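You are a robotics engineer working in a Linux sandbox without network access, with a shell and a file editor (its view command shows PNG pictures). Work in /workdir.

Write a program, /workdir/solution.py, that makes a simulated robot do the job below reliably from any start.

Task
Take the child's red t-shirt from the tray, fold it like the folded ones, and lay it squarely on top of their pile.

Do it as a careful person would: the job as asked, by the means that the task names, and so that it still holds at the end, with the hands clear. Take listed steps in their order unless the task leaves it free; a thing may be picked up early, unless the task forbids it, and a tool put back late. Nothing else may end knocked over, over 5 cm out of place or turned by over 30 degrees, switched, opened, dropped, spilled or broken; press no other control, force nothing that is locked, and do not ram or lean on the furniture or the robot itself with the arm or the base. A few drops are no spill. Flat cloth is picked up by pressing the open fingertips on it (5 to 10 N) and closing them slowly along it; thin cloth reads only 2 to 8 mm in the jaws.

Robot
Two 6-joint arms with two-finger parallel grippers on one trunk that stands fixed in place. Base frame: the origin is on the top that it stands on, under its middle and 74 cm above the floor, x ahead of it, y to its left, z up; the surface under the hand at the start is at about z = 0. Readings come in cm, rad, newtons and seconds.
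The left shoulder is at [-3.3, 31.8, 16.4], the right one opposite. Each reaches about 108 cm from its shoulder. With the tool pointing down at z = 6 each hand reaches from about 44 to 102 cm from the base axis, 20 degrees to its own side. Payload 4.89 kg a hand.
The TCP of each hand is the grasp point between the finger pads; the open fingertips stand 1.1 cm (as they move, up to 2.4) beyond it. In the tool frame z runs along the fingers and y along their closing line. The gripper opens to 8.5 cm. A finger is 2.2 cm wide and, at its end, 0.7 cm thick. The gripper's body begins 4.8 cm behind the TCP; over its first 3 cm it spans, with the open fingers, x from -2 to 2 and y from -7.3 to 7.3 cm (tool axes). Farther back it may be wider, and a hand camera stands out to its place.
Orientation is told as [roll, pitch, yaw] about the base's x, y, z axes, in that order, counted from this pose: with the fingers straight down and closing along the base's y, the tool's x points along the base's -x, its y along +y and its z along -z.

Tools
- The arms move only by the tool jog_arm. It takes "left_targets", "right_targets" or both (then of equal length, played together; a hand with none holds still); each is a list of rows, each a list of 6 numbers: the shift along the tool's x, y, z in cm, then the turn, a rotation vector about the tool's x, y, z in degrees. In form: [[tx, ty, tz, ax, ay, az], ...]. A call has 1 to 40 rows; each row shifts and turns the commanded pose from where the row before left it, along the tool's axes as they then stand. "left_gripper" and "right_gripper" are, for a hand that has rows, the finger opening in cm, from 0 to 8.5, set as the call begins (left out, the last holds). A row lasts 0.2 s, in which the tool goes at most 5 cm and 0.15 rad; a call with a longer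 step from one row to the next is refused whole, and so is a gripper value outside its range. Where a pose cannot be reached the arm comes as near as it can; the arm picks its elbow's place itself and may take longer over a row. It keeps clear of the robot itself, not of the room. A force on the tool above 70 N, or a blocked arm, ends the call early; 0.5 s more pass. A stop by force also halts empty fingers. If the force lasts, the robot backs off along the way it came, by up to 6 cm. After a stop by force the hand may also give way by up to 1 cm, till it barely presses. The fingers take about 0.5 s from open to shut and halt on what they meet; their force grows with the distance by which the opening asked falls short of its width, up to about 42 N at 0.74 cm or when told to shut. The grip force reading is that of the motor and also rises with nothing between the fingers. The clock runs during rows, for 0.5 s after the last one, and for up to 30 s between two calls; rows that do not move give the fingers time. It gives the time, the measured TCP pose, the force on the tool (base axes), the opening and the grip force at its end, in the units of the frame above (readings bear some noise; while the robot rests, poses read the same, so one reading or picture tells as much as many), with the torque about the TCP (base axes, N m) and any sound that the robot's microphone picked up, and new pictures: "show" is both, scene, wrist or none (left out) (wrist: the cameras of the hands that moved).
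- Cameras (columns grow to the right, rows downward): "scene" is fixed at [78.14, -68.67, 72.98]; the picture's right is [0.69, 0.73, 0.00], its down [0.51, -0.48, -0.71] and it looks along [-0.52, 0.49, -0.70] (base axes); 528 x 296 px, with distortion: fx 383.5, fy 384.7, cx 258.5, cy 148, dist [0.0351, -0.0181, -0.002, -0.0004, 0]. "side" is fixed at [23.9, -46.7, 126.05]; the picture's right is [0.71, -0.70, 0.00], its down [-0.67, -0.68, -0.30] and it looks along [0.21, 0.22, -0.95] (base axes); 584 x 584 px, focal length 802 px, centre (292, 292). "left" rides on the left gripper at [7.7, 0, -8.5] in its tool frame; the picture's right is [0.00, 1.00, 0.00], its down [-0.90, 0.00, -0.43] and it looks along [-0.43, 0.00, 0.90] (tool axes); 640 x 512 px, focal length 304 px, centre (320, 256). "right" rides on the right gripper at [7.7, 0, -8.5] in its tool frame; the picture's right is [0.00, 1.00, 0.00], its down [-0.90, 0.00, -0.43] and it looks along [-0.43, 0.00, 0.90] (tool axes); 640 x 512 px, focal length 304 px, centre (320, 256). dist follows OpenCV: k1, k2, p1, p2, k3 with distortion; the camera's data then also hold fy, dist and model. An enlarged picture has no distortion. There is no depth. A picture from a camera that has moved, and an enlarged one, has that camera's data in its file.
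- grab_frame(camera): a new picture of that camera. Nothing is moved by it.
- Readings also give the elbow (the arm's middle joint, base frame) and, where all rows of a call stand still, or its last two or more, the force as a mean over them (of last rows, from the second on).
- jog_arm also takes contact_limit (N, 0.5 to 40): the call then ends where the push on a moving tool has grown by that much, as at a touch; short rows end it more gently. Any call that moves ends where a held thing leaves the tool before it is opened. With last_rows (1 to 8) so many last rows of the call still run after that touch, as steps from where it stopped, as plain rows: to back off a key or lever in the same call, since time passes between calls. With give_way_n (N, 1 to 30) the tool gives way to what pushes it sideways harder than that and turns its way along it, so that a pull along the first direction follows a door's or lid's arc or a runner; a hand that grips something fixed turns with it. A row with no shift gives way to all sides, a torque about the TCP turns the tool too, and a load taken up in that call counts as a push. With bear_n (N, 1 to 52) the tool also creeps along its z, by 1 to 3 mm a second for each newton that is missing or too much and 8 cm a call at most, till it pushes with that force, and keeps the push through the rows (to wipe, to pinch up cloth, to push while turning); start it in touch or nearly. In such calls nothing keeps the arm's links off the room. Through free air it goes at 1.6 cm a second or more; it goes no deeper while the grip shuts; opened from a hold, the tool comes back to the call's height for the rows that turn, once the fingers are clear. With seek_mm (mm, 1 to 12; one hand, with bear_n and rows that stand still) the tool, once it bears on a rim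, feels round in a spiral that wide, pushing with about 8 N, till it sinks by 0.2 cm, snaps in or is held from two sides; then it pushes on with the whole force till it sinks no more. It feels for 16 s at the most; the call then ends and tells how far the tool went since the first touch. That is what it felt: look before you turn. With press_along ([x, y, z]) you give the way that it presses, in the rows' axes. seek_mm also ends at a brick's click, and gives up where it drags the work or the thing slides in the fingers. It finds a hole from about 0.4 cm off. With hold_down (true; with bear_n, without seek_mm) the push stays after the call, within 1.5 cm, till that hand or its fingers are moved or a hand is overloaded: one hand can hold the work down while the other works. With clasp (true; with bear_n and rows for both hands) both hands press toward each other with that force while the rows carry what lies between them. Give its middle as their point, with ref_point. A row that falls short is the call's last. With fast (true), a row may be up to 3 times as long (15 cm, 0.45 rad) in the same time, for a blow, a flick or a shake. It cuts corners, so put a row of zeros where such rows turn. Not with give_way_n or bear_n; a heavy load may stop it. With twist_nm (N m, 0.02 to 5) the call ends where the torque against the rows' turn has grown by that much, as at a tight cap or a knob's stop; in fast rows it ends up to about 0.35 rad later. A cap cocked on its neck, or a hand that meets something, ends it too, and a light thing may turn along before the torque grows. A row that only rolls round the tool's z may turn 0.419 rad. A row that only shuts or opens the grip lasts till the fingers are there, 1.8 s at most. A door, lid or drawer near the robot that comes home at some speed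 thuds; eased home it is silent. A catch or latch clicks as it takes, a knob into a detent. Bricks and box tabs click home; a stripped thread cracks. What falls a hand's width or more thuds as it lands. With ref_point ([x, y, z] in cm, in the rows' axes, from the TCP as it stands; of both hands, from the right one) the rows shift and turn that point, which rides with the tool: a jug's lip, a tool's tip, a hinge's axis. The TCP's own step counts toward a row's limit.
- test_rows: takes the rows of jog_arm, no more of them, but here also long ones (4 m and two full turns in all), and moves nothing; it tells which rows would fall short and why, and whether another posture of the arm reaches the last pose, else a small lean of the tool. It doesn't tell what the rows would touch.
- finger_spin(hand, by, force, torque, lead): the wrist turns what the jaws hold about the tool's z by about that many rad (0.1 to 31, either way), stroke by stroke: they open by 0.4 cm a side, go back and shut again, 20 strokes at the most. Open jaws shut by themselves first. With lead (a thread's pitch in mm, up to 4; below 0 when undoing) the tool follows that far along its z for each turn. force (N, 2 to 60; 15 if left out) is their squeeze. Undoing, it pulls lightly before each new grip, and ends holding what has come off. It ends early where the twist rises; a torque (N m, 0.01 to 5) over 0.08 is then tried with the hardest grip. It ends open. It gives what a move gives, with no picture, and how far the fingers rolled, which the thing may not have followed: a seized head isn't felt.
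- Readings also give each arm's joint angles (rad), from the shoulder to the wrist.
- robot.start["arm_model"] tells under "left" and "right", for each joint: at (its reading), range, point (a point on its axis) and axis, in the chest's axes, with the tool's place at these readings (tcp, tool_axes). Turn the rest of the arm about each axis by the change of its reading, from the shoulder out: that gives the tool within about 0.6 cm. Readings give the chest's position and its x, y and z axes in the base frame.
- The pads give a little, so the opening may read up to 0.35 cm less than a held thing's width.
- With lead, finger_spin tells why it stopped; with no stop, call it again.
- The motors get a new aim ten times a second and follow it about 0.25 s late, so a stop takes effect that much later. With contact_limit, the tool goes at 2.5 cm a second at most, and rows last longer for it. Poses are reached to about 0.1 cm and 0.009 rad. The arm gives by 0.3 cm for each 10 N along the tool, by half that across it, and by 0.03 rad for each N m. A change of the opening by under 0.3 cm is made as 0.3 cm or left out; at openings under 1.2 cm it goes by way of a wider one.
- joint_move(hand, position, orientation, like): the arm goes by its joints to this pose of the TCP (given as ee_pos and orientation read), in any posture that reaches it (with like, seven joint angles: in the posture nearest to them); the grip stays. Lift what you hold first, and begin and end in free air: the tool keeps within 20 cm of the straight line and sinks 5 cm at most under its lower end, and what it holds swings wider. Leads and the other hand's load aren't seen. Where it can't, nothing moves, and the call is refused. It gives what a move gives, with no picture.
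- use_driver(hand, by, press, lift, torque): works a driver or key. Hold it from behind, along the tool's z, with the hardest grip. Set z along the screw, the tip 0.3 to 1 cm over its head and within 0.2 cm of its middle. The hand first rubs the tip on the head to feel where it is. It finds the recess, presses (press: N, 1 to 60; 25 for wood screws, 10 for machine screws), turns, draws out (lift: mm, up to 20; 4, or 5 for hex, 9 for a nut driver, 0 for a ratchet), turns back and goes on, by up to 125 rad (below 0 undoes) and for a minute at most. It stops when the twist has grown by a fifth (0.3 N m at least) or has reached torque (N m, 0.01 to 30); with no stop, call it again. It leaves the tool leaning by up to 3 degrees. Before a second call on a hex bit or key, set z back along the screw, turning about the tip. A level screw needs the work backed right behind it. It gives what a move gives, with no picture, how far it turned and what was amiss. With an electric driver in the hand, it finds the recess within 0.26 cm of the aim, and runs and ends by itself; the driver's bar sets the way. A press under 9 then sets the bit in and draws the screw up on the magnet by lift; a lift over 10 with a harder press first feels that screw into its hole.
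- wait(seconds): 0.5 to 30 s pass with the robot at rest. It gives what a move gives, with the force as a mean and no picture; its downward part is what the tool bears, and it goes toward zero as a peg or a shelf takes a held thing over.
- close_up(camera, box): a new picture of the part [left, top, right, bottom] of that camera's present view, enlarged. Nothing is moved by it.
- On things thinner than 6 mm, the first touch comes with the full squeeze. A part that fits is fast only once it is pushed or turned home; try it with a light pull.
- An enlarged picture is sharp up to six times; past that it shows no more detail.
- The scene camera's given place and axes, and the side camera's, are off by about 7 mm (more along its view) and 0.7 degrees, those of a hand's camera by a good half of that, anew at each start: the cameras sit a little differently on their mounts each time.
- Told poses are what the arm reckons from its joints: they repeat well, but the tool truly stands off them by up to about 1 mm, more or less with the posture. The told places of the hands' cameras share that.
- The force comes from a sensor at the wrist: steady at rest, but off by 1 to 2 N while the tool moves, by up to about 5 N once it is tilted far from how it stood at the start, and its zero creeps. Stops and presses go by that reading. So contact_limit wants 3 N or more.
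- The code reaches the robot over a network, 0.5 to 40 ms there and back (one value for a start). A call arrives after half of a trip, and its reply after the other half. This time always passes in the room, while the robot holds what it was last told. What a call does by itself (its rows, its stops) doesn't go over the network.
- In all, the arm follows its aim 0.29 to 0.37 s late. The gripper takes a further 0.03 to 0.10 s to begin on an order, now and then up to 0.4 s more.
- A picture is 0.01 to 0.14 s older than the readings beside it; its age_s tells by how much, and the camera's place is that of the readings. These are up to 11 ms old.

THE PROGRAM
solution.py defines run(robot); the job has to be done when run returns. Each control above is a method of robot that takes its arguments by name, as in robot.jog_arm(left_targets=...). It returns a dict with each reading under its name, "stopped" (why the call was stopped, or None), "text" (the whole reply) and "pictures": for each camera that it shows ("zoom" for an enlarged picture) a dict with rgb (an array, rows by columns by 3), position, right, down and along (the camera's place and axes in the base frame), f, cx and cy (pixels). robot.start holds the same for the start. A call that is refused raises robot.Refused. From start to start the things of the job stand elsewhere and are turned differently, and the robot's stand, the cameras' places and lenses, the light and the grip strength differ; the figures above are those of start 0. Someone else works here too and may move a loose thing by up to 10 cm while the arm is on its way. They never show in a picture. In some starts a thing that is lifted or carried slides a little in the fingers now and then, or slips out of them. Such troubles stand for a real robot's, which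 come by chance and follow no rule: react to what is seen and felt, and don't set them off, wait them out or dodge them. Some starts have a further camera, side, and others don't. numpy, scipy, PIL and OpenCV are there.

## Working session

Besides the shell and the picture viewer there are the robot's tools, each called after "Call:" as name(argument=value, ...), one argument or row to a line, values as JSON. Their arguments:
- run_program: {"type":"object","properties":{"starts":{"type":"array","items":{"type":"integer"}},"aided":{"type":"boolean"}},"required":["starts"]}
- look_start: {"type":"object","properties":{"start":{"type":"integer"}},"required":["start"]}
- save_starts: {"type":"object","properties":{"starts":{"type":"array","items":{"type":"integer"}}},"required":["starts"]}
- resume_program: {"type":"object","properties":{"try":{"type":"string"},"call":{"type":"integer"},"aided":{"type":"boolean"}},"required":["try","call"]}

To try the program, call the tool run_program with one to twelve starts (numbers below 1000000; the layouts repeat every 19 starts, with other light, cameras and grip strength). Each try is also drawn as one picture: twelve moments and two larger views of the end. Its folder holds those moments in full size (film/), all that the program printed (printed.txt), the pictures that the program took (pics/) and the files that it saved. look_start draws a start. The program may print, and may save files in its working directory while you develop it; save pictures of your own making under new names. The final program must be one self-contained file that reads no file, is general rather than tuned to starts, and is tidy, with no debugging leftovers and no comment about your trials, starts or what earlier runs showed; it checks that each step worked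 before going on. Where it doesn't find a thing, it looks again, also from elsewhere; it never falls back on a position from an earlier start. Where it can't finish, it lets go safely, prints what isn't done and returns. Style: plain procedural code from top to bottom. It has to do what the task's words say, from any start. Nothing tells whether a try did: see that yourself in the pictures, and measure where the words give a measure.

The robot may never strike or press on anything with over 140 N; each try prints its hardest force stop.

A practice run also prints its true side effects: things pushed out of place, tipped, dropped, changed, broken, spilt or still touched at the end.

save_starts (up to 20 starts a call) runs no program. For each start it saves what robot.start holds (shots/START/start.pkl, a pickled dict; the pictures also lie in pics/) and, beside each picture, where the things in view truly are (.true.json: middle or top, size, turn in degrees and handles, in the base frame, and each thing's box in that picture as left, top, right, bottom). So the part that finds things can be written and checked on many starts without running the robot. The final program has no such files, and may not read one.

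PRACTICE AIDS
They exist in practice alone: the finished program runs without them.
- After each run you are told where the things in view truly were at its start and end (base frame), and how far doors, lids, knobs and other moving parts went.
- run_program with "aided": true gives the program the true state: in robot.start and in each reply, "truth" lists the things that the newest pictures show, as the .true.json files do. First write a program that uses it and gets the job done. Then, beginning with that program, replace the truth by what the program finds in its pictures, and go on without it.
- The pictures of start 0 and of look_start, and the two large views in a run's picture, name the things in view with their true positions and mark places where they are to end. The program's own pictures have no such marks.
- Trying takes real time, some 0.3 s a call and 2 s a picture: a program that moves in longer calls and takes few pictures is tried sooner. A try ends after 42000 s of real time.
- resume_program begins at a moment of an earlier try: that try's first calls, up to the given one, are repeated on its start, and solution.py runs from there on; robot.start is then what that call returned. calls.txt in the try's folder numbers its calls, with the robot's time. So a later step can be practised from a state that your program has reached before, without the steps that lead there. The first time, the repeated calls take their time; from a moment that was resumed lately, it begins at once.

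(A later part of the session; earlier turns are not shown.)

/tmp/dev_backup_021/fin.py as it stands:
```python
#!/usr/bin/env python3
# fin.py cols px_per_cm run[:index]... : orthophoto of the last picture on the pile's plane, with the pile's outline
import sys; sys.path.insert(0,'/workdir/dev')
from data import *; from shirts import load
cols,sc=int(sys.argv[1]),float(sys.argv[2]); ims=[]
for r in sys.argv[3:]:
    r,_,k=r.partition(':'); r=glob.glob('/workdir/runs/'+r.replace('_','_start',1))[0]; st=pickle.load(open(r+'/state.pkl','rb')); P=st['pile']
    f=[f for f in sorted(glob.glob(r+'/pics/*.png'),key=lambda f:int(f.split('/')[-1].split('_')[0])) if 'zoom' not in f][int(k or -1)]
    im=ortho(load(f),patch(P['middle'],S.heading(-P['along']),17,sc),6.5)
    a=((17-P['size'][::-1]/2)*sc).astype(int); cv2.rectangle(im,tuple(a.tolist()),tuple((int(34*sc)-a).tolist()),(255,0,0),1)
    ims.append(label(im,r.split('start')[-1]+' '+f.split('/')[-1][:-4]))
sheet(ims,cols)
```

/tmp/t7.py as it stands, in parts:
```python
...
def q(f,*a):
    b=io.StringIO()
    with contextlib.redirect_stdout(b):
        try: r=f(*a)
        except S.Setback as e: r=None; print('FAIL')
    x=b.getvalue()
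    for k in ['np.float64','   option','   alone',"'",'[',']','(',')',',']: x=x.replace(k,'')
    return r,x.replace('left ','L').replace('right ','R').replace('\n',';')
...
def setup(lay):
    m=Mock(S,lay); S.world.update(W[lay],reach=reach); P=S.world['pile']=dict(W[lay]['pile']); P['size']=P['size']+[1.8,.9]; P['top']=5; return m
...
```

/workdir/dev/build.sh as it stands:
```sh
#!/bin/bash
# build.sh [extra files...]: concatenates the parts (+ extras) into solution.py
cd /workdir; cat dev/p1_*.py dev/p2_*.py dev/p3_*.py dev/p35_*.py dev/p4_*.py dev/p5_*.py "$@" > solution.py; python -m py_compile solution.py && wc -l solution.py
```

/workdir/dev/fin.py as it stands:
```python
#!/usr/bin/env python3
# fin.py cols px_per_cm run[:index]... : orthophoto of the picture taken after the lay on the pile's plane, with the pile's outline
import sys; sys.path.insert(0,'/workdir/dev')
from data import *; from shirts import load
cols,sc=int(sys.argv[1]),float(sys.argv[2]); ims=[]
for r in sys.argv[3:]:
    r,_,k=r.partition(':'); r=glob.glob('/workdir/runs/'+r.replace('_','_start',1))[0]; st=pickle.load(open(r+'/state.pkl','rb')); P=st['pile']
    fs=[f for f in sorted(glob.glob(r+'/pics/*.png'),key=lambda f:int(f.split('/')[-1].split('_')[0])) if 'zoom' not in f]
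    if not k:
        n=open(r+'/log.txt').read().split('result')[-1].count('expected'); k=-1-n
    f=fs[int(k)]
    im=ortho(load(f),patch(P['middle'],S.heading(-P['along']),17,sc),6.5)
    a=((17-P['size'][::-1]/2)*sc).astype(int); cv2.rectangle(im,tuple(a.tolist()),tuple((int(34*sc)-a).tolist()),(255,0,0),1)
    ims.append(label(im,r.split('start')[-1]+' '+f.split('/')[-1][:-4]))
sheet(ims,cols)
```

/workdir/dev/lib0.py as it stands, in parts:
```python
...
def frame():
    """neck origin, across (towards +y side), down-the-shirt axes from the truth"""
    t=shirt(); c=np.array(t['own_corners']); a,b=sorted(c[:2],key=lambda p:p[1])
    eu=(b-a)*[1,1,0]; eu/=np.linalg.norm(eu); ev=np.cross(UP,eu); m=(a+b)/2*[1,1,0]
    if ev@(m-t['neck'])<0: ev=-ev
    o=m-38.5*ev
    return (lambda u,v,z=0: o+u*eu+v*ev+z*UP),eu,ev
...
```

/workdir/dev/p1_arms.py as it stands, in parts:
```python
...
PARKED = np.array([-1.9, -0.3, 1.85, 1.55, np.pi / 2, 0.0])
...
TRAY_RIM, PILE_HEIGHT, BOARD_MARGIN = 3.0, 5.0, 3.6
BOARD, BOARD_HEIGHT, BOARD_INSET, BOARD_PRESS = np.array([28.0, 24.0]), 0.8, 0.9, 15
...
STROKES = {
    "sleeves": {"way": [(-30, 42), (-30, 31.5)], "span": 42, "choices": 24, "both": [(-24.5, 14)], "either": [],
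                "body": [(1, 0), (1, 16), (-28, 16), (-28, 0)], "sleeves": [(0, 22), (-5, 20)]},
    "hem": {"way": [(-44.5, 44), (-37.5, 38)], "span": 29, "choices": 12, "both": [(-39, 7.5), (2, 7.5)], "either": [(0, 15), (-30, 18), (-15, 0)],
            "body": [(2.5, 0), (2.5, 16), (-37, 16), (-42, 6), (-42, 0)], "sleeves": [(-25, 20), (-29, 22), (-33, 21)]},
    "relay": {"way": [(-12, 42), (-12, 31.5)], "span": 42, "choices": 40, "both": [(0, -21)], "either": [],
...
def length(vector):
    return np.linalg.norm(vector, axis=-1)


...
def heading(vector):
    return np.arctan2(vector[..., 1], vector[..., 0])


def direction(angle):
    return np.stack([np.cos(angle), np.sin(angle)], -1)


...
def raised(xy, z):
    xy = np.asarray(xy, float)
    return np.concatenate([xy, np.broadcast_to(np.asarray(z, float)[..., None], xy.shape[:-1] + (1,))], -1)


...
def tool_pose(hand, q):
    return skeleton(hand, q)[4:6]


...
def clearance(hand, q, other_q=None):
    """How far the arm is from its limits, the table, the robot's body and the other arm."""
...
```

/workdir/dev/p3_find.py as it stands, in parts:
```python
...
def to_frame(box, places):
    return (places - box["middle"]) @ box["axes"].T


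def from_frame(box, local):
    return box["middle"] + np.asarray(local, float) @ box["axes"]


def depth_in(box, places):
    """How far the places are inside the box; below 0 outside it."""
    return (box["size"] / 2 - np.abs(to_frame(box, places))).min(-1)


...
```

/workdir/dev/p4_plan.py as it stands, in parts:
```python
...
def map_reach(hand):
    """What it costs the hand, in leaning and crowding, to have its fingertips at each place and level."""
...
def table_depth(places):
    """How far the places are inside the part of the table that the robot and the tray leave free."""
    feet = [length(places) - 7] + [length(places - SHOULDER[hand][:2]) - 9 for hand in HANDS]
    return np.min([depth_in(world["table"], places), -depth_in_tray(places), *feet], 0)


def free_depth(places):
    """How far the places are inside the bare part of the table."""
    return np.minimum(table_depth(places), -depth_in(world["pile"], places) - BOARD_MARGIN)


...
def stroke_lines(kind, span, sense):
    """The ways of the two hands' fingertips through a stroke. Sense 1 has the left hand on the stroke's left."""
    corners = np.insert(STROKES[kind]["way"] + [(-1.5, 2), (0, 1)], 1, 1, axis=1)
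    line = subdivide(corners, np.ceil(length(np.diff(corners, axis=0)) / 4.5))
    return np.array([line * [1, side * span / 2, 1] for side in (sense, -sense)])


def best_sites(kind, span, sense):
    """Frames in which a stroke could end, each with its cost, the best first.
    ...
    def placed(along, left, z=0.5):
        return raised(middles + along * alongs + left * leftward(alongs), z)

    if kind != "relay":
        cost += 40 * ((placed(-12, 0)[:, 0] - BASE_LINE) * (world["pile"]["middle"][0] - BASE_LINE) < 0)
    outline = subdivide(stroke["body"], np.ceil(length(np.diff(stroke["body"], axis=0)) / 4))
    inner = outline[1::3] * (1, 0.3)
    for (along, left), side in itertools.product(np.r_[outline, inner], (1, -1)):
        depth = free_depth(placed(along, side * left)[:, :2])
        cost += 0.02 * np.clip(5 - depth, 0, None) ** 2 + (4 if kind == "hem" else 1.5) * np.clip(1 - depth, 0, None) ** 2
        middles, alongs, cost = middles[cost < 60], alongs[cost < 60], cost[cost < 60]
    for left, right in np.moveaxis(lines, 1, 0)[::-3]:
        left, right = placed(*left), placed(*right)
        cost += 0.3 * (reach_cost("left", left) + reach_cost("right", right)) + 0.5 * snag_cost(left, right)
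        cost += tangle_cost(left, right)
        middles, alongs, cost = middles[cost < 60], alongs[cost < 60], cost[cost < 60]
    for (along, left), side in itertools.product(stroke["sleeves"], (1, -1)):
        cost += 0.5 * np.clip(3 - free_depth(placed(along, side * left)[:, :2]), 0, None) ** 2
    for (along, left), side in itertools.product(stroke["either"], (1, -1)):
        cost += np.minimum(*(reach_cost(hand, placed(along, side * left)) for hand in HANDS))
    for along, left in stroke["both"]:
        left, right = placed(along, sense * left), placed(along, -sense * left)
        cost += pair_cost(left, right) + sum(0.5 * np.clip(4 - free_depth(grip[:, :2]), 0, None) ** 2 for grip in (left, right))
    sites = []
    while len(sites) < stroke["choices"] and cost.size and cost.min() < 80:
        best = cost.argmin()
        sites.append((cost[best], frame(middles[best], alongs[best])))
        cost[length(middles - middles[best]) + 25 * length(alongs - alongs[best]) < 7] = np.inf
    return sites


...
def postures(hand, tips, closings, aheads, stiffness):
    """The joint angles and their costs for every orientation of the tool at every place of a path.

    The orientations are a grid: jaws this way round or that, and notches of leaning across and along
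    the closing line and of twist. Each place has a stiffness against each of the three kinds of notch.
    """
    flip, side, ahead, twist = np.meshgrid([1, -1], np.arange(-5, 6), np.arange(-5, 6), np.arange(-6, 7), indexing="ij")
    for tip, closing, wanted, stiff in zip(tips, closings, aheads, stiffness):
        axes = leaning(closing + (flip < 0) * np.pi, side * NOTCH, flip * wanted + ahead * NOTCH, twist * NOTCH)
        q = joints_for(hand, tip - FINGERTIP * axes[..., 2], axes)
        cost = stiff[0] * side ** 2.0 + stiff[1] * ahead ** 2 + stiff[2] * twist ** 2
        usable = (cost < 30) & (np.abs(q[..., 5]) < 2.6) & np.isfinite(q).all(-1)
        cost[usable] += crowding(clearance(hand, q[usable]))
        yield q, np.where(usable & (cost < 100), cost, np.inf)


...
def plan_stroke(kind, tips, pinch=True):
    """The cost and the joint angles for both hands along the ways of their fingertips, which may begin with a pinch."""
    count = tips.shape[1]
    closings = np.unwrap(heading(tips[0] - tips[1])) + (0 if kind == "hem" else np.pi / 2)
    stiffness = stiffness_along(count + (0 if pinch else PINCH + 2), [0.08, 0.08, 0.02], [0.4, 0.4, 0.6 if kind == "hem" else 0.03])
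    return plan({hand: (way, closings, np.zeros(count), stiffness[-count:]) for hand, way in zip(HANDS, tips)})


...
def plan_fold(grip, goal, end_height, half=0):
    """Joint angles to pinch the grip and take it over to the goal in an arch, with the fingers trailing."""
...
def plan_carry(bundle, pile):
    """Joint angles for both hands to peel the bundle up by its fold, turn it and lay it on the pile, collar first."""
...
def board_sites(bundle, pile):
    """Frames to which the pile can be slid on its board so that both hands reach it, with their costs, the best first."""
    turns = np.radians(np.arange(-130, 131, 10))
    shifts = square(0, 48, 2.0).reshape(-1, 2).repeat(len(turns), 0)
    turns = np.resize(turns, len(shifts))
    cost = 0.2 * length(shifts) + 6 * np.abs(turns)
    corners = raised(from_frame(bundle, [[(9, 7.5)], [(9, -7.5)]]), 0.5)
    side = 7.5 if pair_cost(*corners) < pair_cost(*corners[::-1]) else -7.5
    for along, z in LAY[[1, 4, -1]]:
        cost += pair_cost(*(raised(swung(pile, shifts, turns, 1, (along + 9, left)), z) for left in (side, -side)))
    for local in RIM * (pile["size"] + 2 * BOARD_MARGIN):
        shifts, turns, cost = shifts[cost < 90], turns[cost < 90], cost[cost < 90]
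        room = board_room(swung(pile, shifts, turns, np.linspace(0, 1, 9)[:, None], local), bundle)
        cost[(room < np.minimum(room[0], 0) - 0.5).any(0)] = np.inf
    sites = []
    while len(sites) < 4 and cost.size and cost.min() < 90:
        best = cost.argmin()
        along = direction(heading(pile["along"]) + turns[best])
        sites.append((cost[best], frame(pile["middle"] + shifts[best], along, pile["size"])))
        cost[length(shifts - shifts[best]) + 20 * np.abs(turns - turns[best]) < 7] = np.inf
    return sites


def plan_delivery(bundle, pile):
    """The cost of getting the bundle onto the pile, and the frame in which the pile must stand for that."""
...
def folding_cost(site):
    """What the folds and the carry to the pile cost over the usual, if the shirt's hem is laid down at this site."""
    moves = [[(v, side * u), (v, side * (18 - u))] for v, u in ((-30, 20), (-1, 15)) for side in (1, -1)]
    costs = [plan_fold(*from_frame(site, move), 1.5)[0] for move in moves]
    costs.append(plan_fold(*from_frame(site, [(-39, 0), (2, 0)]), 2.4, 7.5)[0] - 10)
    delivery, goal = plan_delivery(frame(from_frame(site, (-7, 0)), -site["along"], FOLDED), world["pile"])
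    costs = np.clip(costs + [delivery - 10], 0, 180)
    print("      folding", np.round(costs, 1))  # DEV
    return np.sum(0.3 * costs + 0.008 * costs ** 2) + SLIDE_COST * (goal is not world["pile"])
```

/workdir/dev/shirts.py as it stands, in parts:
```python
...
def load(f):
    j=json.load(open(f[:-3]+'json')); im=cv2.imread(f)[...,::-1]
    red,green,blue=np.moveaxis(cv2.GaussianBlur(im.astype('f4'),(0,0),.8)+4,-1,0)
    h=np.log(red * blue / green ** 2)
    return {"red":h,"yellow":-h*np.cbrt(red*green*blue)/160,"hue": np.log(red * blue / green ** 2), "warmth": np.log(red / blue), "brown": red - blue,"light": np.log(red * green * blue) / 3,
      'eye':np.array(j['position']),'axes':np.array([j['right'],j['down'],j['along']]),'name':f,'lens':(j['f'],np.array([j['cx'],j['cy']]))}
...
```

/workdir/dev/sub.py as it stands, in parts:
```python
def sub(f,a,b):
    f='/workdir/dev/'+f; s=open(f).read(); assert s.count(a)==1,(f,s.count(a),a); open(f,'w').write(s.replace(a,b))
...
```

View /tmp/m.png

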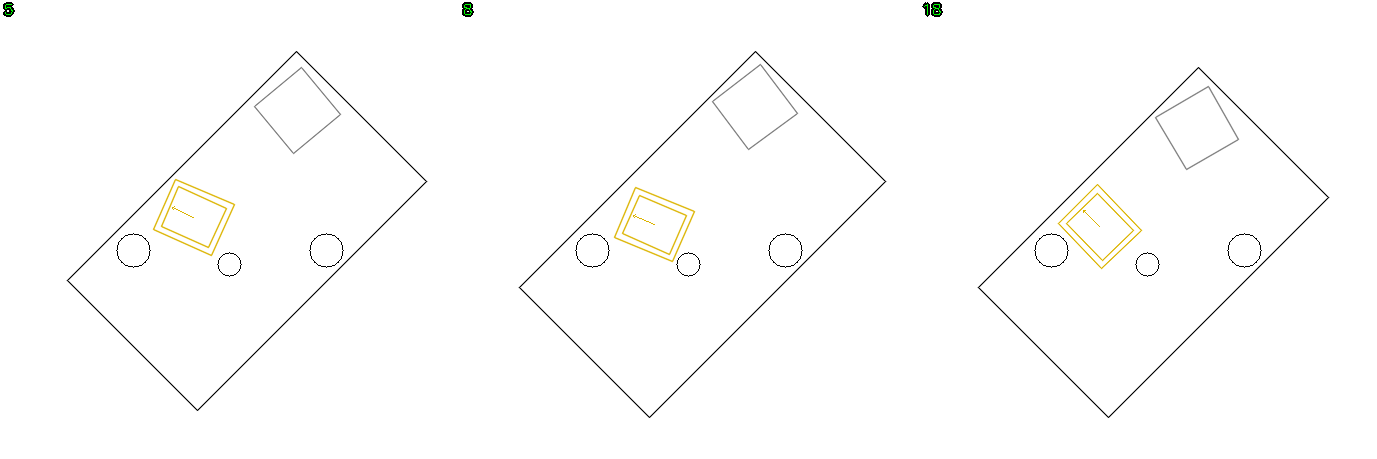

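```bash
cd /workdir; cat > /tmp/w/ex.py <<'E'
import sys; sys.path.insert(0,'/workdir/dev/t')
from t7 import *
import t7
pan=float(sys.argv[1]); S.PARKED[0]=pan
setup(5); t0=time.time()
import os
f=f'/tmp/w/reach{pan}.pkl'
if not os.path.exists(f): pickle.dump({h:S.map_reach(h) for h in S.HANDS},open(f,'wb'))
t7.reach=pickle.load(open(f,'rb')); print('reach',time.time()-t0)
S.STROKES['hem']['choices']=int(sys.argv[2])
for lay in map(int,sys.argv[3:]):
    setup(lay)
    for sense in(1,-1):
        lines=S.stroke_lines('hem',29,sense)
        for c,site in S.best_sites('hem',29,sense):
            t=time.time()
            st=S.plan_stroke('hem',S.raised(S.from_frame(site,lines[...,:2]),lines[...,2]),False)[0]
            col=S.plan_fold(*S.from_frame(site,[(-39,0),(2,0)]),2.4,7.5)[0]
            o=''
            if np.isfinite(st+col):
                moves=[[(v,side*u),(v,side*(18-u))] for v,u in((-30,20),(-1,15)) for side in(1,-1)]
                o=np.round([S.plan_fold(*S.from_frame(site,m),1.5)[0] for m in moves]),S.free_depth(S.from_frame(site,[(-30,20),(-30,-20),(0,16),(0,-16),(-41,7),(-41,-7)])).round()
            print(lay,sense,site['middle'],round(np.degrees(S.heading(site['along']))),'rough %.0f stroke %.0f collar %.0f'%(c,st,col),*o,'%.0fs'%(time.time()-t),flush=True)
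E
export OMP_NUM_THREADS=1; (timeout 560 python /tmp/w/ex.py -2.9 25 18 > /tmp/w/a18.txt 2>&1 &) ; sleep 20; timeout 540 python /tmp/w/ex.py -2.9 25 5 > /tmp/w/a5.txt 2>&1; cat /tmp/w/a18.txt /tmp/w/a5.txt
```

```text
reach 2.0880274772644043
18 1 [ 36. -42.] -60 rough 27 stroke 25 collar 20 [ 1.  3.  2. 36.] [11.  7.  1.  9.  8.  7.] 3s
18 1 [ 38. -48.] -65 rough 50 stroke 14 collar 29 [ 1. 26.  3. 10.] [ 2.  4.  2. 13. 15. 11.] 3s
18 1 [ 34. -44.] -70 rough 50 stroke 41 collar 28 [ 1.  1.  5. inf] [ 6. 10.  4.  6. 11.  7.] 3s
18 1 [ 36. -38.] -50 rough 56 stroke 24 collar 24 [ 1. 10.  2. 34.] [14.  6. -1. 10.  3.  5.] 3s
18 1 [-14.   6.] -35 rough 57 stroke 5 collar 50 [ 1.  1.  6. 31.] [12.  4.  2. 14.  3.  6.] 3s
18 1 [-14.  28.] 35 rough 58 stroke inf collar inf 1s
18 1 [-16.  32.] 50 rough 59 stroke inf collar inf 2s
18 1 [-20.   2.] -50 rough 60 stroke 5 collar 34 [ 1.  1.  9. 15.] [15.  5.  8.  6.  3.  2.] 3s
18 1 [-18.  30.] 60 rough 61 stroke inf collar inf 2s
18 1 [46.  8.] 45 rough 61 stroke 0 collar 14 [22.  1.  1.  1.] [ 3.  7.  1.  3. 13. 14.] 4s
18 1 [-14.  10.] -25 rough 63 stroke 7 collar 64 [ 1.  1. 13. 41.] [ 7.  3.  6. 14.  1.  6.] 3s
18 1 [-12.  24.] 25 rough 64 stroke inf collar inf 1s
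18 1 [-14.  34.] 40 rough 65 stroke inf collar inf 1s
18 1 [38.  2.] 50 rough 65 stroke 2 collar 89 [inf  1.  1.  1.] [ 2. 15. -0.  3.  8.  5.] 4s
18 1 [-20.  36.] 55 rough 66 stroke 33 collar inf 2s
18 1 [-12.  24.] 45 rough 67 stroke inf collar inf 1s
18 1 [-22.  34.] 65 rough 71 stroke 38 collar inf 2s
18 1 [-12.  14.] -15 rough 72 stroke 8 collar 91 [ 1.  1. 17. 46.] [ 5.  4. 10.  9.  2.  9.] 3s
18 1 [-24.  -2.] -55 rough 73 stroke 4 collar 49 [ 1.  1. 13.  8.] [17.  2.  6.  1.  4.  2.] 3s
18 1 [-16.   6.] -55 rough 76 stroke 8 collar 65 [ 8.  1.  4. 14.] [14. 10.  3. 12.  4.  2.] 2s
18 1 [-10.  22.] 35 rough 77 stroke inf collar inf 1s
18 1 [-8. 24.] 15 rough 80 stroke inf collar inf 1s
18 -1 [-46.  12.] -150 rough 52 stroke inf collar inf 1s
18 -1 [-46.   6.] -140 rough 53 stroke inf collar inf 1s
18 -1 [-40.   0.] -130 rough 53 stroke inf collar inf 1s
18 -1 [-48.  26.] 145 rough 54 stroke 2 collar 50 [11. 12.  1.  1.] [ 5. 10.  4.  4. 12.  6.] 3s
18 -1 [-44.  30.] 140 rough 56 stroke 3 collar 68 [ 9. 26.  1.  1.] [ 8.  8.  8.  5. 10.  5.] 3s
18 -1 [-48.  22.] 155 rough 56 stroke 3 collar 33 [19. 13.  1.  1.] [ 8. 12.  2.  4.  7.  7.] 3s
18 -1 [-42.  34.] 130 rough 60 stroke 5 collar 85 [ 3. 12.  1.  1.] [ 7.  6.  4.  7. 14.  5.] 3s
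18 -1 [-36.  -2.] -120 rough 61 stroke inf collar inf 1s
18 -1 [-48.  14.] -165 rough 62 stroke inf collar inf 1s
18 -1 [-40.   6.] -135 rough 62 stroke inf collar inf 1s
18 -1 [-42.  12.] -140 rough 63 stroke inf collar inf 1s
18 -1 [-44.  18.] -160 rough 69 stroke inf collar inf 1s
18 -1 [-38.  36.] 120 rough 72 stroke 8 collar 89 [3. 8. 1. 1.] [ 7.  2.  3. 11. 16.  5.] 3s
18 -1 [-46.  18.] -175 rough 74 stroke inf collar inf 1s
18 -1 [-32.  -6.] -115 rough 78 stroke inf collar inf 1s
18 -1 [ 24. -18.] 115 rough 79 stroke 36 collar inf 1s
reach 0.0002002716064453125
5 1 [52.  0.] 45 rough 12 stroke 0 collar inf 2s
5 1 [48. -6.] 40 rough 18 stroke 2 collar inf 2s
5 1 [ 38. -46.] -65 rough 19 stroke 14 collar 20 [ 1. 11.  3. 16.] [16.  6.  4. 12.  2. 12.] 3s
5 1 [48.  0.] 55 rough 21 stroke 2 collar inf 3s
5 1 [ 36. -44.] -75 rough 26 stroke 22 collar 24 [ 1.  1.  4. inf] [14. 13.  5.  7.  5.  6.] 3s
5 1 [ 38. -42.] -55 rough 30 stroke 15 collar 17 [ 1. 20.  2. 13.] [11.  4.  1. 12.  4.  8.] 3s
5 1 [54. -2.] 35 rough 33 stroke 0 collar 34 [1. 1. 1. 1.] [ 3. 11.  5.  0. 16. 12.] 4s
5 1 [ 36. -50.] -80 rough 34 stroke 19 collar 41 [ 1.  1.  4. 38.] [ 7. 10. 10.  9. 11.  9.] 3s
5 1 [ 40. -52.] -70 rough 40 stroke 13 collar 34 [ 1. 41.  2.  7.] [ 8.  3.  7. 12.  9. 14.] 3s
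5 1 [-12.  26.] 45 rough 57 stroke inf collar inf 1s
5 1 [-16.  30.] 55 rough 58 stroke inf collar inf 1s
5 1 [44. -6.] 50 rough 58 stroke 9 collar inf 2s
5 1 [-12.   4.] -35 rough 60 stroke 4 collar 59 [ 1.  1.  9. 23.] [11.  4.  9. 14.  2.  5.] 3s
5 1 [-10.  28.] 35 rough 63 stroke inf collar inf 1s
5 1 [ 34. -48.] -90 rough 64 stroke 33 collar 44 [ 1.  1.  5. inf] [ 4. 16. 12.  4. 15.  3.] 3s
5 1 [-10.  32.] 50 rough 64 stroke 36 collar inf 2s
5 1 [-18.  28.] 65 rough 66 stroke inf collar inf 2s
5 1 [-20.  34.] 60 rough 66 stroke 34 collar inf 2s
5 1 [-6. 32.] 40 rough 70 stroke 30 collar inf 1s
5 1 [-14.  24.] 60 rough 72 stroke inf collar inf 2s
5 1 [-22.  32.] 70 rough 73 stroke 51 collar inf 2s
5 1 [52.  6.] 50 rough 73 stroke 0 collar 28 [1. 1. 1. 1.] [ 5.  1.  4.  3. 16. 15.] 4s
5 1 [-10.   6.] -45 rough 74 stroke 10 collar 74 [ 7.  2. 10. 35.] [14. 12.  5. 15.  3.  3.] 3s
5 1 [-10.  22.] 30 rough 75 stroke inf collar inf 1s
5 1 [44. -4.] 65 rough 77 stroke 8 collar inf 3s
5 -1 [ 10. -14.] 145 rough 36 stroke 37 collar 11 [25.  2. 14.  1.] [ 9. 11.  7.  1. 17.  3.] 3s
5 -1 [  8. -14.] 160 rough 47 stroke 32 collar 35 [ 2.  1. 45.  1.] [14. 16.  4.  1.  8.  4.] 3s
5 -1 [-40.   0.] -130 rough 53 stroke inf collar inf 1s
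5 -1 [-42.   6.] -140 rough 54 stroke inf collar inf 1s
5 -1 [ 28. -18.] 105 rough 55 stroke inf collar inf 1s
5 -1 [-44.  10.] -150 rough 56 stroke inf collar inf 1s
5 -1 [-34.  -4.] -120 rough 57 stroke inf collar inf 1s
5 -1 [ 18. -12.] 125 rough 58 stroke 17 collar 11 [53.  3.  1.  1.] [ 5. -0. 12.  4. 22. 10.] 3s
5 -1 [-36.   4.] -135 rough 60 stroke inf collar inf 1s
5 -1 [ 24. -18.] 115 rough 60 stroke 36 collar inf 1s
5 -1 [-38.  10.] -145 rough 64 stroke inf collar inf 1s
5 -1 [-34.   2.] -125 rough 66 stroke inf collar inf 1s
5 -1 [-40.  32.] 135 rough 67 stroke 4 collar 117 [ 9. 40.  1.  1.] [ 9. 11.  4.  4.  9.  3.] 3s
5 -1 [-48.   6.] -145 rough 68 stroke inf collar inf 1s
5 -1 [-30.  -6.] -110 rough 71 stroke inf collar inf 1s
5 -1 [ 28. -26.] -130 rough 74 stroke 1 collar 35 [1. 1. 1. 1.] [-0. -0. 12. 15.  2.  3.] 4s
5 -1 [-44.  28.] 140 rough 74 stroke 3 collar 96 [11. 16.  1.  1.] [ 6. 14.  5.  3. 10.  4.] 3s
5 -1 [-48.  22.] 145 rough 74 stroke 3 collar 73 [14.  7.  1.  1.] [ 2. 17.  1.  3. 13.  4.] 3s
5 -1 [-46.   2.] -135 rough 76 stroke inf collar inf 1s
5 -1 [-36.  36.] 130 rough 78 stroke 8 collar inf 1s
```

```bash
cd /workdir; cat > /tmp/w/st.py <<'E'
import sys,re,glob; sys.path.insert(0,'/workdir/dev')
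from data import *
num=lambda s:[float(k) for k in re.findall(r'-?\d+\.?\d*',s)]
for f in sorted(glob.glob('/workdir/runs/03[5678]_*/log.txt')):
    site=None;o=[];neat=[]
    for l in open(f):
        l=l[10:]
        if 'pass hem' in l:
            x=num(l.split('hem')[2]); site=S.frame(x[1:3],S.direction(np.radians(x[3]))); o=['%d (%d,%d) %d'%tuple(x[:4])]
        if l.strip().startswith('fold [') and site and len(o)<5:
            x=num(l); o.append('%5.1f %5.1f %s%2.0f'%(*S.to_frame(site,np.array(x[:2])),'L' if 'left' in l else 'R',x[-1]))
        if ' collar ' in l and 'because' not in l: neat.append('c%s'%num(l)[-1])
        if 'neat?' in l: neat.append(str(num(l)))
    print(f.split('/')[-2][9:],int(f.split('/')[-2][9:])%19,*o,*neat,sep=' | ')
E
python /tmp/w/st.py
```

```text
553 | 2 | 1 (-22,2) -45 | -31.0  18.1 L 1 |  -0.9  14.8 L 6 | -27.6 -18.1 L 1 |  -3.2 -13.5 L12 | c31.0
554 | 3 | 1 (-20,4) -40 | -32.0  19.1 L 1 |  -2.2  15.1 L 4 | -29.7 -16.6 L 1 |  -3.1 -11.9 L13 | c58.6
556 | 5 | 1 (54,-2) 35 | -27.6  15.2 L 1 |  -2.5  13.0 L 1 | -29.3 -19.2 L 1 |  -4.5 -13.1 L 1 | c193.0
557 | 6 | 1 (-22,2) -35 | -26.6  16.9 L 1 |  -0.8  11.5 L 6 | -26.6 -18.1 L 1 |  -1.7 -12.6 L16 | c38.1
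565 | 14 | -1 (-54,22) 150 | -32.1  17.7 L12 |  -2.0  15.7 L 1 | -28.4 -17.7 L 5 |  -3.3 -12.3 L 1 | c41.7
569 | 18
570 | 0 | -1 (22,-6) -170 | -26.3  19.5 L 1 |  -4.6  13.5 L 1 | -28.2 -19.4 L 1 |  -3.5 -12.8 L 1 | c20.2
572 | 2 | 1 (-22,0) -50 | -24.7  17.6 L 1 |  -4.3  12.9 L12 | -29.4 -18.7 L 1 |  -4.7 -13.5 L10 | c35.5
574 | 4 | -1 (18,-4) 145 | -28.8  20.1 R 6 |  -4.1  13.6 R 4 | -28.1 -18.7 R 1 |  -3.9 -12.2 R 1 | c10.7
578 | 8 | -1 (26,-24) -135 | -26.4  15.8 L 1 |  -1.8  10.1 L 1 | -26.1 -17.5 L 1 |  -3.7 -15.1 L 1 | c36.7
584 | 14 | 1 (-16,4) -25 | -33.0  17.0 L 1 |  -2.5  13.2 L 6 | -29.3 -18.8 L 1 |  -5.6 -13.4 R26 | c67.4
588 | 18 | 1 (36,-42) -60 | -28.2  18.1 L 1 |  -4.5  12.3 L 6 | -27.5 -20.7 L17 |  -3.6 -13.7 R49 | c19.7
589 | 0
590 | 1 | 1 (58,-6) 0 | -26.1  17.9 R 1 |  -5.4  14.0 R 1 | -28.3 -17.9 R 1 |  -3.6 -12.8 R 1 | c6.5
592 | 3 | 1 (-22,4) -45
593 | 4 | -1 (18,-4) 145 | -26.7  19.5 R 7 |  -4.3  13.6 L 4 | -30.1 -19.0 L 1 | -28.6 -19.2 L 1 | c8.0 | c176.3
598 | 9 | -1 (22,6) 165 | -28.1  19.3 R 1 |  -4.2  14.3 R 1 | -27.6 -18.7 R 1 |  -4.2 -12.8 R 1 | c10.5 | c8.7
599 | 10 | 1 (54,-2) 0 | -32.3  17.1 R 1 |  -1.9  12.4 R 1 | -28.6 -16.5 R 1 |  -6.1 -13.5 R 1 | c24.8
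609 | 1 | -1 (18,6) 155 | -29.7  16.5 L 1 |  -3.3  14.4 L 1 | -29.0 -18.6 L 1 |  -6.1 -12.8 L 1 | c12.9 | [21.4, 17.6, 0.912] | [22.5, 19.1, 0.917]
613 | 5 | 1 (38,-46) -65 | c28.7 | [22.6, 20.8, 0.841] | [22.0, 21.6, 0.87]
614 | 6 | 1 (-16,6) -20 | -25.2  17.5 L 1 |  -2.6  12.7 L 5 | -28.6 -18.0 L 1 |  -4.8 -12.7 R30 | c63.3 | [22.6, 18.2, 0.883] | [22.1, 19.3, 0.875]
621 | 13 | 1 (-22,0) -50 | -28.2  18.5 L 1 |  -3.5  11.7 L11 | -27.2 -18.4 L 1 |  -3.0 -14.7 R12 | c51.4 | [23.4, 19.1, 0.853] | [22.9, 18.3, 0.899]
623 | 15 | -1 (16,-8) 165 | -26.9  18.4 L 1 |  -3.8  13.4 L 1 | -27.6 -14.7 L 1 |  -3.0 -14.3 L 1 | c13.4 | [23.2, 18.7, 0.883] | [22.8, 19.4, 0.91]
626 | 18 | 1 (36,-42) -60
```

```bash
cd /workdir; ls runs/038_start609/pics | wc -l; python dev/fin.py 4 9 038_609 038_623 038_614 038_621
```

```text
62
```

View /tmp/m.png

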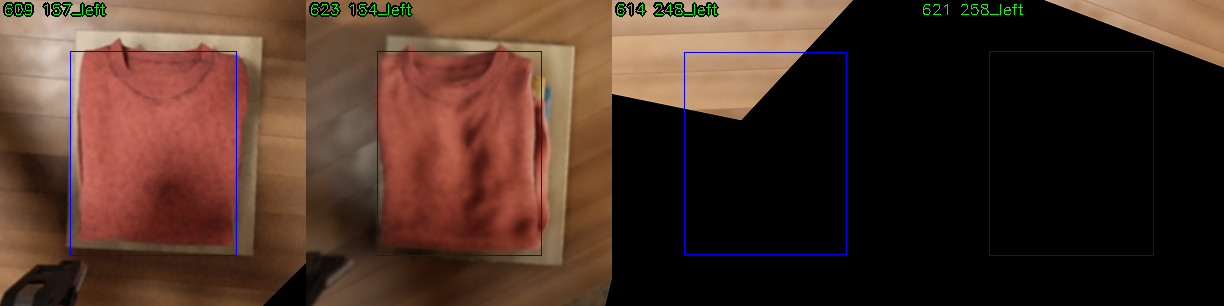

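```bash
cd /workdir; cat > /tmp/w/st.py <<'E'
import sys,re,glob; sys.path.insert(0,'/workdir/dev')
from data import *
num=lambda s:[float(k) for k in re.findall(r'-?\d+\.?\d*',s)]
for f in sorted(glob.glob('/workdir/runs/03[5678]_*/log.txt')):
    site=None;o=[];want=None
    for l in open(f):
        l=l[10:]
        if 'Starting over' in l: break
        if 'pass hem' in l:
            x=num(l.split('hem')[2]); site=S.frame(x[1:3],S.direction(np.radians(x[3]))); o=['%d (%d,%d) %d'%tuple(x[:4])]
        if ' collar ' in l and 'because' not in l: want='collar'
        if l.strip().startswith('carry'): want='carry%s'%num(l)[0]
        if ' pinch [' in l and want:
            x=num(l); a,b=S.to_frame(site,np.array([x[1:3],x[6:8]])); o.append('%s %.1f,%.1f %.1f,%.1f lean %d %d op %.2f %.2f'%(want,*a,*b,x[4],x[9],x[0],x[5])); want=None
    if len(o)>1: print(f.split('/')[-2][9:],int(f.split('/')[-2][9:])%19,*o,sep=' | ')
E
python /tmp/w/st.py; ls runs/038_start614 runs/038_start614/film
```

```text
553 | 2 | 1 (-22,2) -45 | collar -36.5,7.5 -36.1,-7.7 lean 1 15 op 0.81 0.37 | carry30.1 -13.7,8.3 -14.2,-6.4 lean 0 0 op 0.70 0.78
554 | 3 | 1 (-20,4) -40 | collar -39.0,7.2 -38.6,-7.4 lean 0 15 op 0.36 0.36 | carry33.2 -15.8,8.8 -15.9,-6.1 lean 0 15 op 0.72 0.69
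556 | 5 | 1 (54,-2) 35 | collar -40.1,5.4 -39.4,-8.2 lean 15 15 op 0.23 0.44 | carry45.5 -17.3,6.9 -16.5,-7.5 lean 0 0 op 0.80 0.67
557 | 6 | 1 (-22,2) -35 | collar -37.2,7.5 -37.2,-7.5 lean 16 15 op 0.36 0.40 | carry23.4 -15.5,7.7 -15.8,-6.7 lean 0 0 op 0.68 0.68
565 | 14 | -1 (-54,22) 150 | collar -37.3,-7.4 -38.1,6.9 lean 0 15 op 0.44 0.40
570 | 0 | -1 (22,-6) -170 | collar -40.3,-6.4 -40.5,5.9 lean 0 0 op 0.29 0.36 | carry4.9 -16.6,-6.5 -17.1,7.3 lean 0 0 op 0.76 0.68
572 | 2 | 1 (-22,0) -50 | collar -38.7,7.8 -38.7,-7.5 lean 0 15 op 0.27 0.44 | carry33.2 -16.8,7.2 -16.8,-7.2 lean 0 0 op 0.67 0.67
574 | 4 | -1 (18,-4) 145 | collar -39.3,-6.9 -40.0,6.2 lean 0 0 op 0.44 0.33 | carry4.5 -16.7,-6.6 -17.4,6.7 lean 1 0 op 0.70 0.85
578 | 8 | -1 (26,-24) -135 | collar -38.2,-9.2 -38.4,4.7 lean 0 0 op 0.44 0.57 | carry9.0 -14.6,-9.1 -14.9,5.7 lean 0 0 op 0.68 0.75
584 | 14 | 1 (-16,4) -25 | collar -39.6,6.8 -40.2,-7.0 lean 0 30 op 0.68 0.21 | carry31.8 -15.2,7.1 -17.1,-6.1 lean 0 15 op 0.65 0.72
588 | 18 | 1 (36,-42) -60 | collar -39.8,4.6 -38.7,-9.6 lean 0 0 op 0.24 0.32 | carry61.8 -17.2,7.0 -16.3,-6.3 lean 15 15 op 0.71 0.71
590 | 1 | 1 (58,-6) 0 | collar -38.4,6.1 -38.2,-7.2 lean 0 1 op 0.35 0.32 | carry22.4 -16.1,5.8 -16.2,-6.4 lean 0 0 op 0.64 0.64
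593 | 4 | -1 (18,-4) 145 | collar -38.7,-7.0 -39.0,6.3 lean 0 0 op 0.44 0.68 | collar -38.2,-9.9 -39.2,-4.3 lean 15 30 op 0.32 0.44 | carry0.0 -15.3,-9.6 -17.2,4.0 lean 0 0 op 0.71 0.71 | carry0.0 -15.6,-46.8 -28.7,-39.6 lean 0 1 op 0.80 0.56
598 | 9 | -1 (22,6) 165 | collar -39.3,-7.6 -39.6,5.3 lean 0 0 op 0.48 0.40 | carry6.2 -16.4,-6.7 -16.9,6.7 lean 0 0 op 0.80 0.88 | carry1.3 -8.4,-6.5 -18.3,3.1 lean 0 0 op 0.36 0.64
599 | 10 | 1 (54,-2) 0 | collar -39.5,6.8 -40.1,-5.3 lean 0 15 op 0.36 0.28 | carry10.3 -15.8,8.3 -17.2,-6.5 lean 1 0 op 0.84 0.68
609 | 1 | -1 (18,6) 155 | collar -39.3,-7.0 -39.9,6.5 lean 0 0 op 0.32 0.32 | carry4.7 -16.7,-6.1 -17.6,7.1 lean 0 0 op 0.72 0.64
613 | 5 | 1 (54,4) 45 | collar -39.5,7.1 -39.5,-6.2 lean 0 15 op 0.23 0.27 | carry42.6 -16.3,8.8 -15.8,-6.2 lean 0 0 op 0.71 0.67
614 | 6 | 1 (-16,6) -20 | collar -39.3,8.3 -40.0,-5.2 lean 0 30 op 0.32 0.36 | carry31.3 -16.7,7.8 -18.3,-6.0 lean 0 15 op 0.61 0.72
621 | 13 | 1 (-22,0) -50 | collar -38.3,6.0 -38.7,-7.6 lean 1 15 op 0.32 0.32 | carry32.6 -16.9,5.3 -16.9,-8.1 lean 0 0 op 0.61 0.68
623 | 15 | -1 (16,-8) 165 | collar -39.7,-7.3 -39.8,5.6 lean 0 0 op 0.33 0.41 | carry1.8 -16.8,-8.0 -17.2,6.3 lean 0 0 op 0.70 0.67
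runs/038_start614:
calls.txt
film
film.png
keep
log.txt
pics
printed.txt
solution.py
state.pkl

runs/038_start614/film:
00_0s.png
01_26s.png
02_48s.png
03_103s.png
04_130s.png
05_174s.png
06_221s.png
07_263s.png
08_341s.png
09_425s.png
10_497s.png
11_614s.png
```

```bash
cd /workdir; cat > /tmp/e1.py <<'E'
from sub import *
sub('p1_arms.py','''    "hem": {"way": [(-44.5, 44), (-37.5, 38)], "span": 29, "choices": 12, "both": [(-39, 7.5), (2, 7.5)], "either": [(0, 15), (-30, 18), (-15, 0)],
            "body": [(2.5, 0), (2.5, 16), (-37, 16), (-42, 6), (-42, 0)], "sleeves": [(-25, 20), (-29, 22), (-33, 21)]},''',
'''    "hem": {"way": [(-44.5, 44), (-37.5, 38)], "span": 29, "choices": 24,
            "both": [(-39.5, 7), (-1, 7)], "either": [(-4, 13.5), (-28, 18.5), (-15, 0)],
            "body": [(1.5, 0), (1.5, 16), (-38, 16), (-43, 6), (-43, 0)], "sleeves": [(-25, 20), (-28, 21), (-32, 20.5)]},''')
sub('p4_plan.py','''        cost += 0.5 * np.clip(3 - free_depth(placed(along, side * left)[:, :2]), 0, None) ** 2
''','''        depth = free_depth(placed(along, side * left)[:, :2])
        cost += 0.5 * np.clip((5 if kind == "hem" else 3) - depth, 0, None) ** 2
''')
sub('p4_plan.py','''cost.min() < 80:
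        best = cost.argmin()
        sites.append((cost[best], frame(middles[best], alongs[best])))
        cost[length(middles - middles[best]) + 25 * length(alongs - alongs[best]) < 7] = np.inf''','''cost.min() < 90:
        best = cost.argmin()
        sites.append((cost[best], frame(middles[best], alongs[best])))
        cost[length(middles - middles[best]) + 25 * length(alongs - alongs[best]) < (5 if kind == "hem" else 7)] = np.inf''')
sub('p4_plan.py','''((-30, 20), (-1, 15))''','''((-28.5, 19), (-4, 13.5))''')
sub('p4_plan.py','''[(-39, 0), (2, 0)]), 2.4, 7.5)''','''[(-39.5, 0), (-1, 0)]), 2.4, 6.8)''')
sub('p4_plan.py','''    return np.minimum(table_depth(places), -depth_in(world["pile"], places) - BOARD_MARGIN)''',
'''    return np.minimum(table_depth(places), -depth_in(dict(world["pile"], size=BOARD), places) - 0.5)''')
sub('p3_find.py','''    return (box["size"] / 2 - np.abs(to_frame(box, places))).min(-1)''','''    out = np.abs(to_frame(box, places)) - box["size"] / 2
    return -np.minimum(out.max(-1), 0) - length(np.maximum(out, 0))''')
E
cd dev; PYTHONPATH=. python /tmp/e1.py; cd ..; grep -n "BOARD_MARGIN" dev/p*.py; dev/build.sh dev/x_log.py
cat > /tmp/w/ex2.py <<'E'
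import sys; sys.path.insert(0,'/workdir/dev/t')
from t7 import *
def world(k):
    setup(k%19)
    if k>=19:
        st=pickle.load(open(sorted(glob.glob(f'/workdir/runs/*_start{k}/state.pkl'))[-1],'rb')); S.world.update(table=st['table'],tray=st['tray'])
if __name__=='__main__':
  for k in map(int,sys.argv[1:]):
    world(k); t=time.time(); rows=[]
    for sense in(1,-1):
        r,x=q(S.sites_for,'hem',sense)
        rows+=[(c,sense,s) for c,s in r]
    print(k,k%19,len(rows),'%.0fs'%(time.time()-t))
    for c,sense,site in sorted(rows,key=lambda r:r[0])[:5]:
        print('  ',sense,site['middle'],round(np.degrees(S.heading(site['along']))),'total %.0f outlook %.0f'%(c,site['outlook']),q(S.folding_cost,site)[1][14:],S.free_depth(S.from_frame(site,[(-28,20.5),(-28,-20.5),(0,16),(0,-16),(-42,7),(-42,-7)])).round(),S.free_depth(S.from_frame(site,[(v,s*16) for v in range(-38,1) for s in(1,-1)])).min().round(1),flush=True)
E
export OMP_NUM_THREADS=1; (python /tmp/w/ex2.py 18 626 8 > /tmp/w/a18.txt 2>&1 &) ; timeout 570 python /tmp/w/ex2.py 5 613 578 > /tmp/w/a5.txt 2>&1; cat /tmp/w/a18.txt /tmp/w/a5.txt
```

```text
dev/p1_arms.py:44:TRAY_RIM, PILE_HEIGHT, BOARD_MARGIN = 3.0, 5.0, 3.6
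dev/p4_plan.py:445:    for local in RIM * (pile["size"] + 2 * BOARD_MARGIN):
1685 solution.py
18 18 24 250s
   -1 [-48.  26.] 145 total 137 outlook 82  7.5  7.4  1.1  1.1 39.2 30.6; [ 4. 13.  4.  4. 11.  5.] 3.7
   -1 [-42.  34.] 130 total 180 outlook 120  2.1 10.2  1.1  1.1 67.3 38. ; [ 6.  8.  4.  7. 14.  5.] 3.9
   1 [ 36. -42.] -60 total 192 outlook 152  1.1  9.2  4.5 47.5  8.6 80.3; [9. 5. 1. 9. 7. 6.] 1.0
   -1 [-40.  36.] 125 total 218 outlook 153  1.3  8.4  1.1  1.1 72.7 62. ; [ 7.  7.  2.  8. 15.  5.] 2.5
   1 [ 36. -46.] -65 total 243 outlook 178  1.1 15.5  4.2 39.9 14.7 97. ; [ 3.  4.  3. 10. 12.  9.] 0.5
626 18 8 89s
   1 [ 36. -42.] -60 total 197 outlook 152  1.1  9.2  4.5 47.5  8.6 80.3; [8. 5. 1. 9. 7. 6.] 0.6
   1 [ 36. -46.] -65 total 247 outlook 178  1.1 15.5  4.2 39.9 14.7 97. ; [ 3.  4.  3. 10. 12.  9.] 0.5
   1 [38.  2.] 55 total 500 outlook 413  37.3   1.4   1.1   1.1  95.6 160.2; [ 4. 10.  0.  3.  5.  6.] -2.4
   1 [ 34. -40.] -65 total 513 outlook 437   1.1   1.3   5.5 180.   21.1  81. ; [ 9. 10.  1.  5.  6.  4.] -0.2
   1 [ 34. -44.] -70 total 525 outlook 437   1.1   1.9   5.5 180.   17.6  82. ; [ 3.  8.  4.  6. 11.  8.] -0.4
5 5 30 219s
   -1 [  6. -12.] 155 total 85 outlook 46 36.5  3.4 20.9  1.1 18.1 11.9; [ 8. 14.  8.  1. 11.  4.] 0.8
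   1 [ 38. -46.] -70 total 90 outlook 64  1.1  3.7  3.5 38.2 10.3 49.4; [12.  7.  5. 10.  4.  9.] 0.1
   1 [ 40. -44.] -60 total 93 outlook 55  1.1 26.9  2.6 14.3  5.4 47. ; [17.  3.  1. 13.  2. 10.] -0.6
   -1 [ 10. -14.] 145 total 100 outlook 46 36.8  4.5 26.4  1.1  5.6 16.1; [ 7. 13.  7.  1. 16.  3.] 0.2
   1 [56.  0.] 40 total 101 outlook 42  1.1  1.1  1.1  1.1 34.  35.7; [ 2.  4.  4.  0. 15. 15.] 0.3
613 5 30 174s
   -1 [  6. -12.] 155 total 85 outlook 46 36.5  3.4 20.9  1.1 18.1 11.9; [ 8. 14.  8.  1. 10.  4.] 0.8
   1 [52.  0.] 40 total 89 outlook 58  1.1  1.1  1.1  1.1 50.6 35.3; [ 3.  7.  7.  3. 13. 12.] -1.0
   1 [ 38. -46.] -70 total 93 outlook 64  1.1  3.7  3.5 38.2 10.3 49.4; [12.  7.  4. 10.  4.  9.] -0.7
   -1 [  8. -14.] 150 total 101 outlook 48 36.3  4.2 31.5  1.1  0.  16.8; [ 7. 17.  6.  2. 13.  0.] 0.3
   -1 [ 10. -12.] 145 total 112 outlook 36 38.1  4.2 12.3  1.1  0.  14.2; [ 6. 15.  9. -1. 14.  1.] -0.6
```

```bash
cd /workdir; cat /tmp/w/a18.txt /tmp/w/a5.txt | grep -A5 -E "^(8|578) "; cat > /tmp/w/ex3.py <<'E'
from ex2 import *
import inspect
world(18)
B=S.frame((-48,26),S.direction(np.radians(145))); B=S.frame(S.from_frame(B,(-7,0)),-B['along'],S.FOLDED); c,G=S.plan_delivery(B,S.world['pile']); print(c,G['middle'],np.degrees(S.heading(G['along'])))
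B=S.frame((36,-42),S.direction(np.radians(-60))); B=S.frame(S.from_frame(B,(-7,0)),-B['along'],S.FOLDED); c,G=S.plan_delivery(B,S.world['pile']); print(c,G['middle'],np.degrees(S.heading(G['along'])))
src=inspect.getsource(S.postures)
for lim in(30,75):
    exec(src.replace('cost < 30','cost < %d'%lim),S.__dict__)
    for rel in(0,30,60,90,120,150):
        o=[]
        for r in(12,14,16,18,20,22,24,26):
            g=np.array([6,-42])+r*S.direction(0.); o.append(min(S.plan_fold(g,g+s*8*S.direction(np.radians(rel)),1.2)[0] for s in([1] if rel<90 else [-1])))
        print(lim,rel,np.round(o))
E
cd /tmp/w; OMP_NUM_THREADS=1 python ex3.py
```

```text
40.58664255510425 [26.32895815  4.88908441] 44.0
90.32814835141536 [32.32895815  2.88908441] 74.0
30 0 [inf inf inf inf 45. 17.  9.  3.]
30 30 [inf inf inf 46. 37. 12.  7.  3.]
30 60 [inf 57. 41. 37. 16. 10.  8.  3.]
30 90 [inf 55. 48. 17. 13. 11.  7.  4.]
30 120 [inf 47. 34. 19. 11. 10.  7.  3.]
30 150 [inf 61. 42. 30. 19. 12.  7.  3.]
75 0 [ inf 136.  99.  60.  45.  17.   9.   3.]
75 30 [ inf 122.  75.  46.  37.  12.   7.   3.]
75 60 [inf 57. 41. 37. 16. 10.  8.  3.]
75 90 [inf 55. 48. 17. 13. 11.  7.  4.]
75 120 [inf 47. 34. 19. 11. 10.  7.  3.]
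75 150 [inf 61. 42. 30. 19. 12.  7.  3.]
```

```bash
cd /workdir; cat /tmp/w/a18.txt /tmp/w/a5.txt | grep -A5 -E "^(8|578) "; cat > /tmp/w/ex3.py <<'E'
from ex2 import *
world(18)
B=S.frame((-48,26),S.direction(np.radians(145))); B=S.frame(S.from_frame(B,(-7,0)),-B['along'],S.FOLDED); c,G=S.plan_delivery(B,S.world['pile']); print(c,G['middle'],np.degrees(S.heading(G['along'])))
c,w=S.plan_carry(B,G); print(c)
for a,b in list(zip(w['left'],w['right']))[::2]:
    (p,R),(p2,R2)=S.tool_pose('left',a),S.tool_pose('right',b)
    print(p.round(),p2.round(),round(np.degrees(np.arccos(-R[2,2]*.99999))),round(np.degrees(np.arccos(-R2[2,2]*.99999))),S.clearance('left',a,b).round(1),S.clearance('right',b,a).round(1),a[0].round(2),b[0].round(2))
E
cd /tmp/w; OMP_NUM_THREADS=1 python ex3.py
```

```text
40.58664255510425 [26.32895815  4.88908441] 44.0
30.597050102281642
[-30.  22.  19.] [-39.  10.  19.] 0 15 5.9 3.6 2.31 2.17
[-30.  22.  11.] [-39.  10.  11.] 0 15 5.9 4.5 2.31 2.17
[-30.  22.   4.] [-38.  10.   4.] 0 0 2.1 1.1 2.31 2.08
[-34.  25.  11.] [-43.  13.  11.] 0 15 5.3 5.3 2.44 2.2
[-38.  28.  18.] [-47.  16.  18.] 0 15 3.2 3.2 2.55 2.22
[-40.  29.  26.] [-49.  17.  26.] 0 15 2.6 2.6 2.58 2.23
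[-40.  29.  33.] [-49.  17.  33.] 0 15 2.6 2.6 2.58 2.23
[-26.  20.  33.] [-34.   6.  33.] 0 30 5.9 2.6 2.2 2.22
[-15.  13.  33.] [-20.  -2.  33.] 0 15 4.7 2.8 1.81 1.95
[-5.  7. 33.] [-8. -9. 33.] 15 15 1.4 2.6 1.46 1.64
[ 4.  2. 33.] [  2. -13.  33.] 33 0 0.9 5.9 0.94 1.24
[ 9. -1. 33.] [ 10. -16.  33.] 15 0 4.6 4.6 1.06 0.89
[12. -3. 33.] [ 16. -18.  33.] 0 0 4.1 4.1 1.15 0.65
[14. -4. 33.] [ 20. -18.  33.] 0 0 4.1 4.1 1.11 0.56
[14. -3. 33.] [ 22. -16.  33.] 0 0 4.1 4.1 1.09 0.57
[13. -1. 33.] [ 22. -12.  33.] 0 0 4.1 4.1 1.1 0.66
[12.  2. 29.] [23. -9. 29.] 0 0 4.1 4.1 1.08 0.73
[17.  7. 22.] [28. -4. 22.] 0 0 4.1 4.1 0.89 0.74
[23. 12. 15.] [33.  1. 15.] 0 0 4.1 4.1 0.68 0.74
[27. 16.  9.] [38.  5.  9.] 0 0 4.1 4.1 0.48 0.75
```

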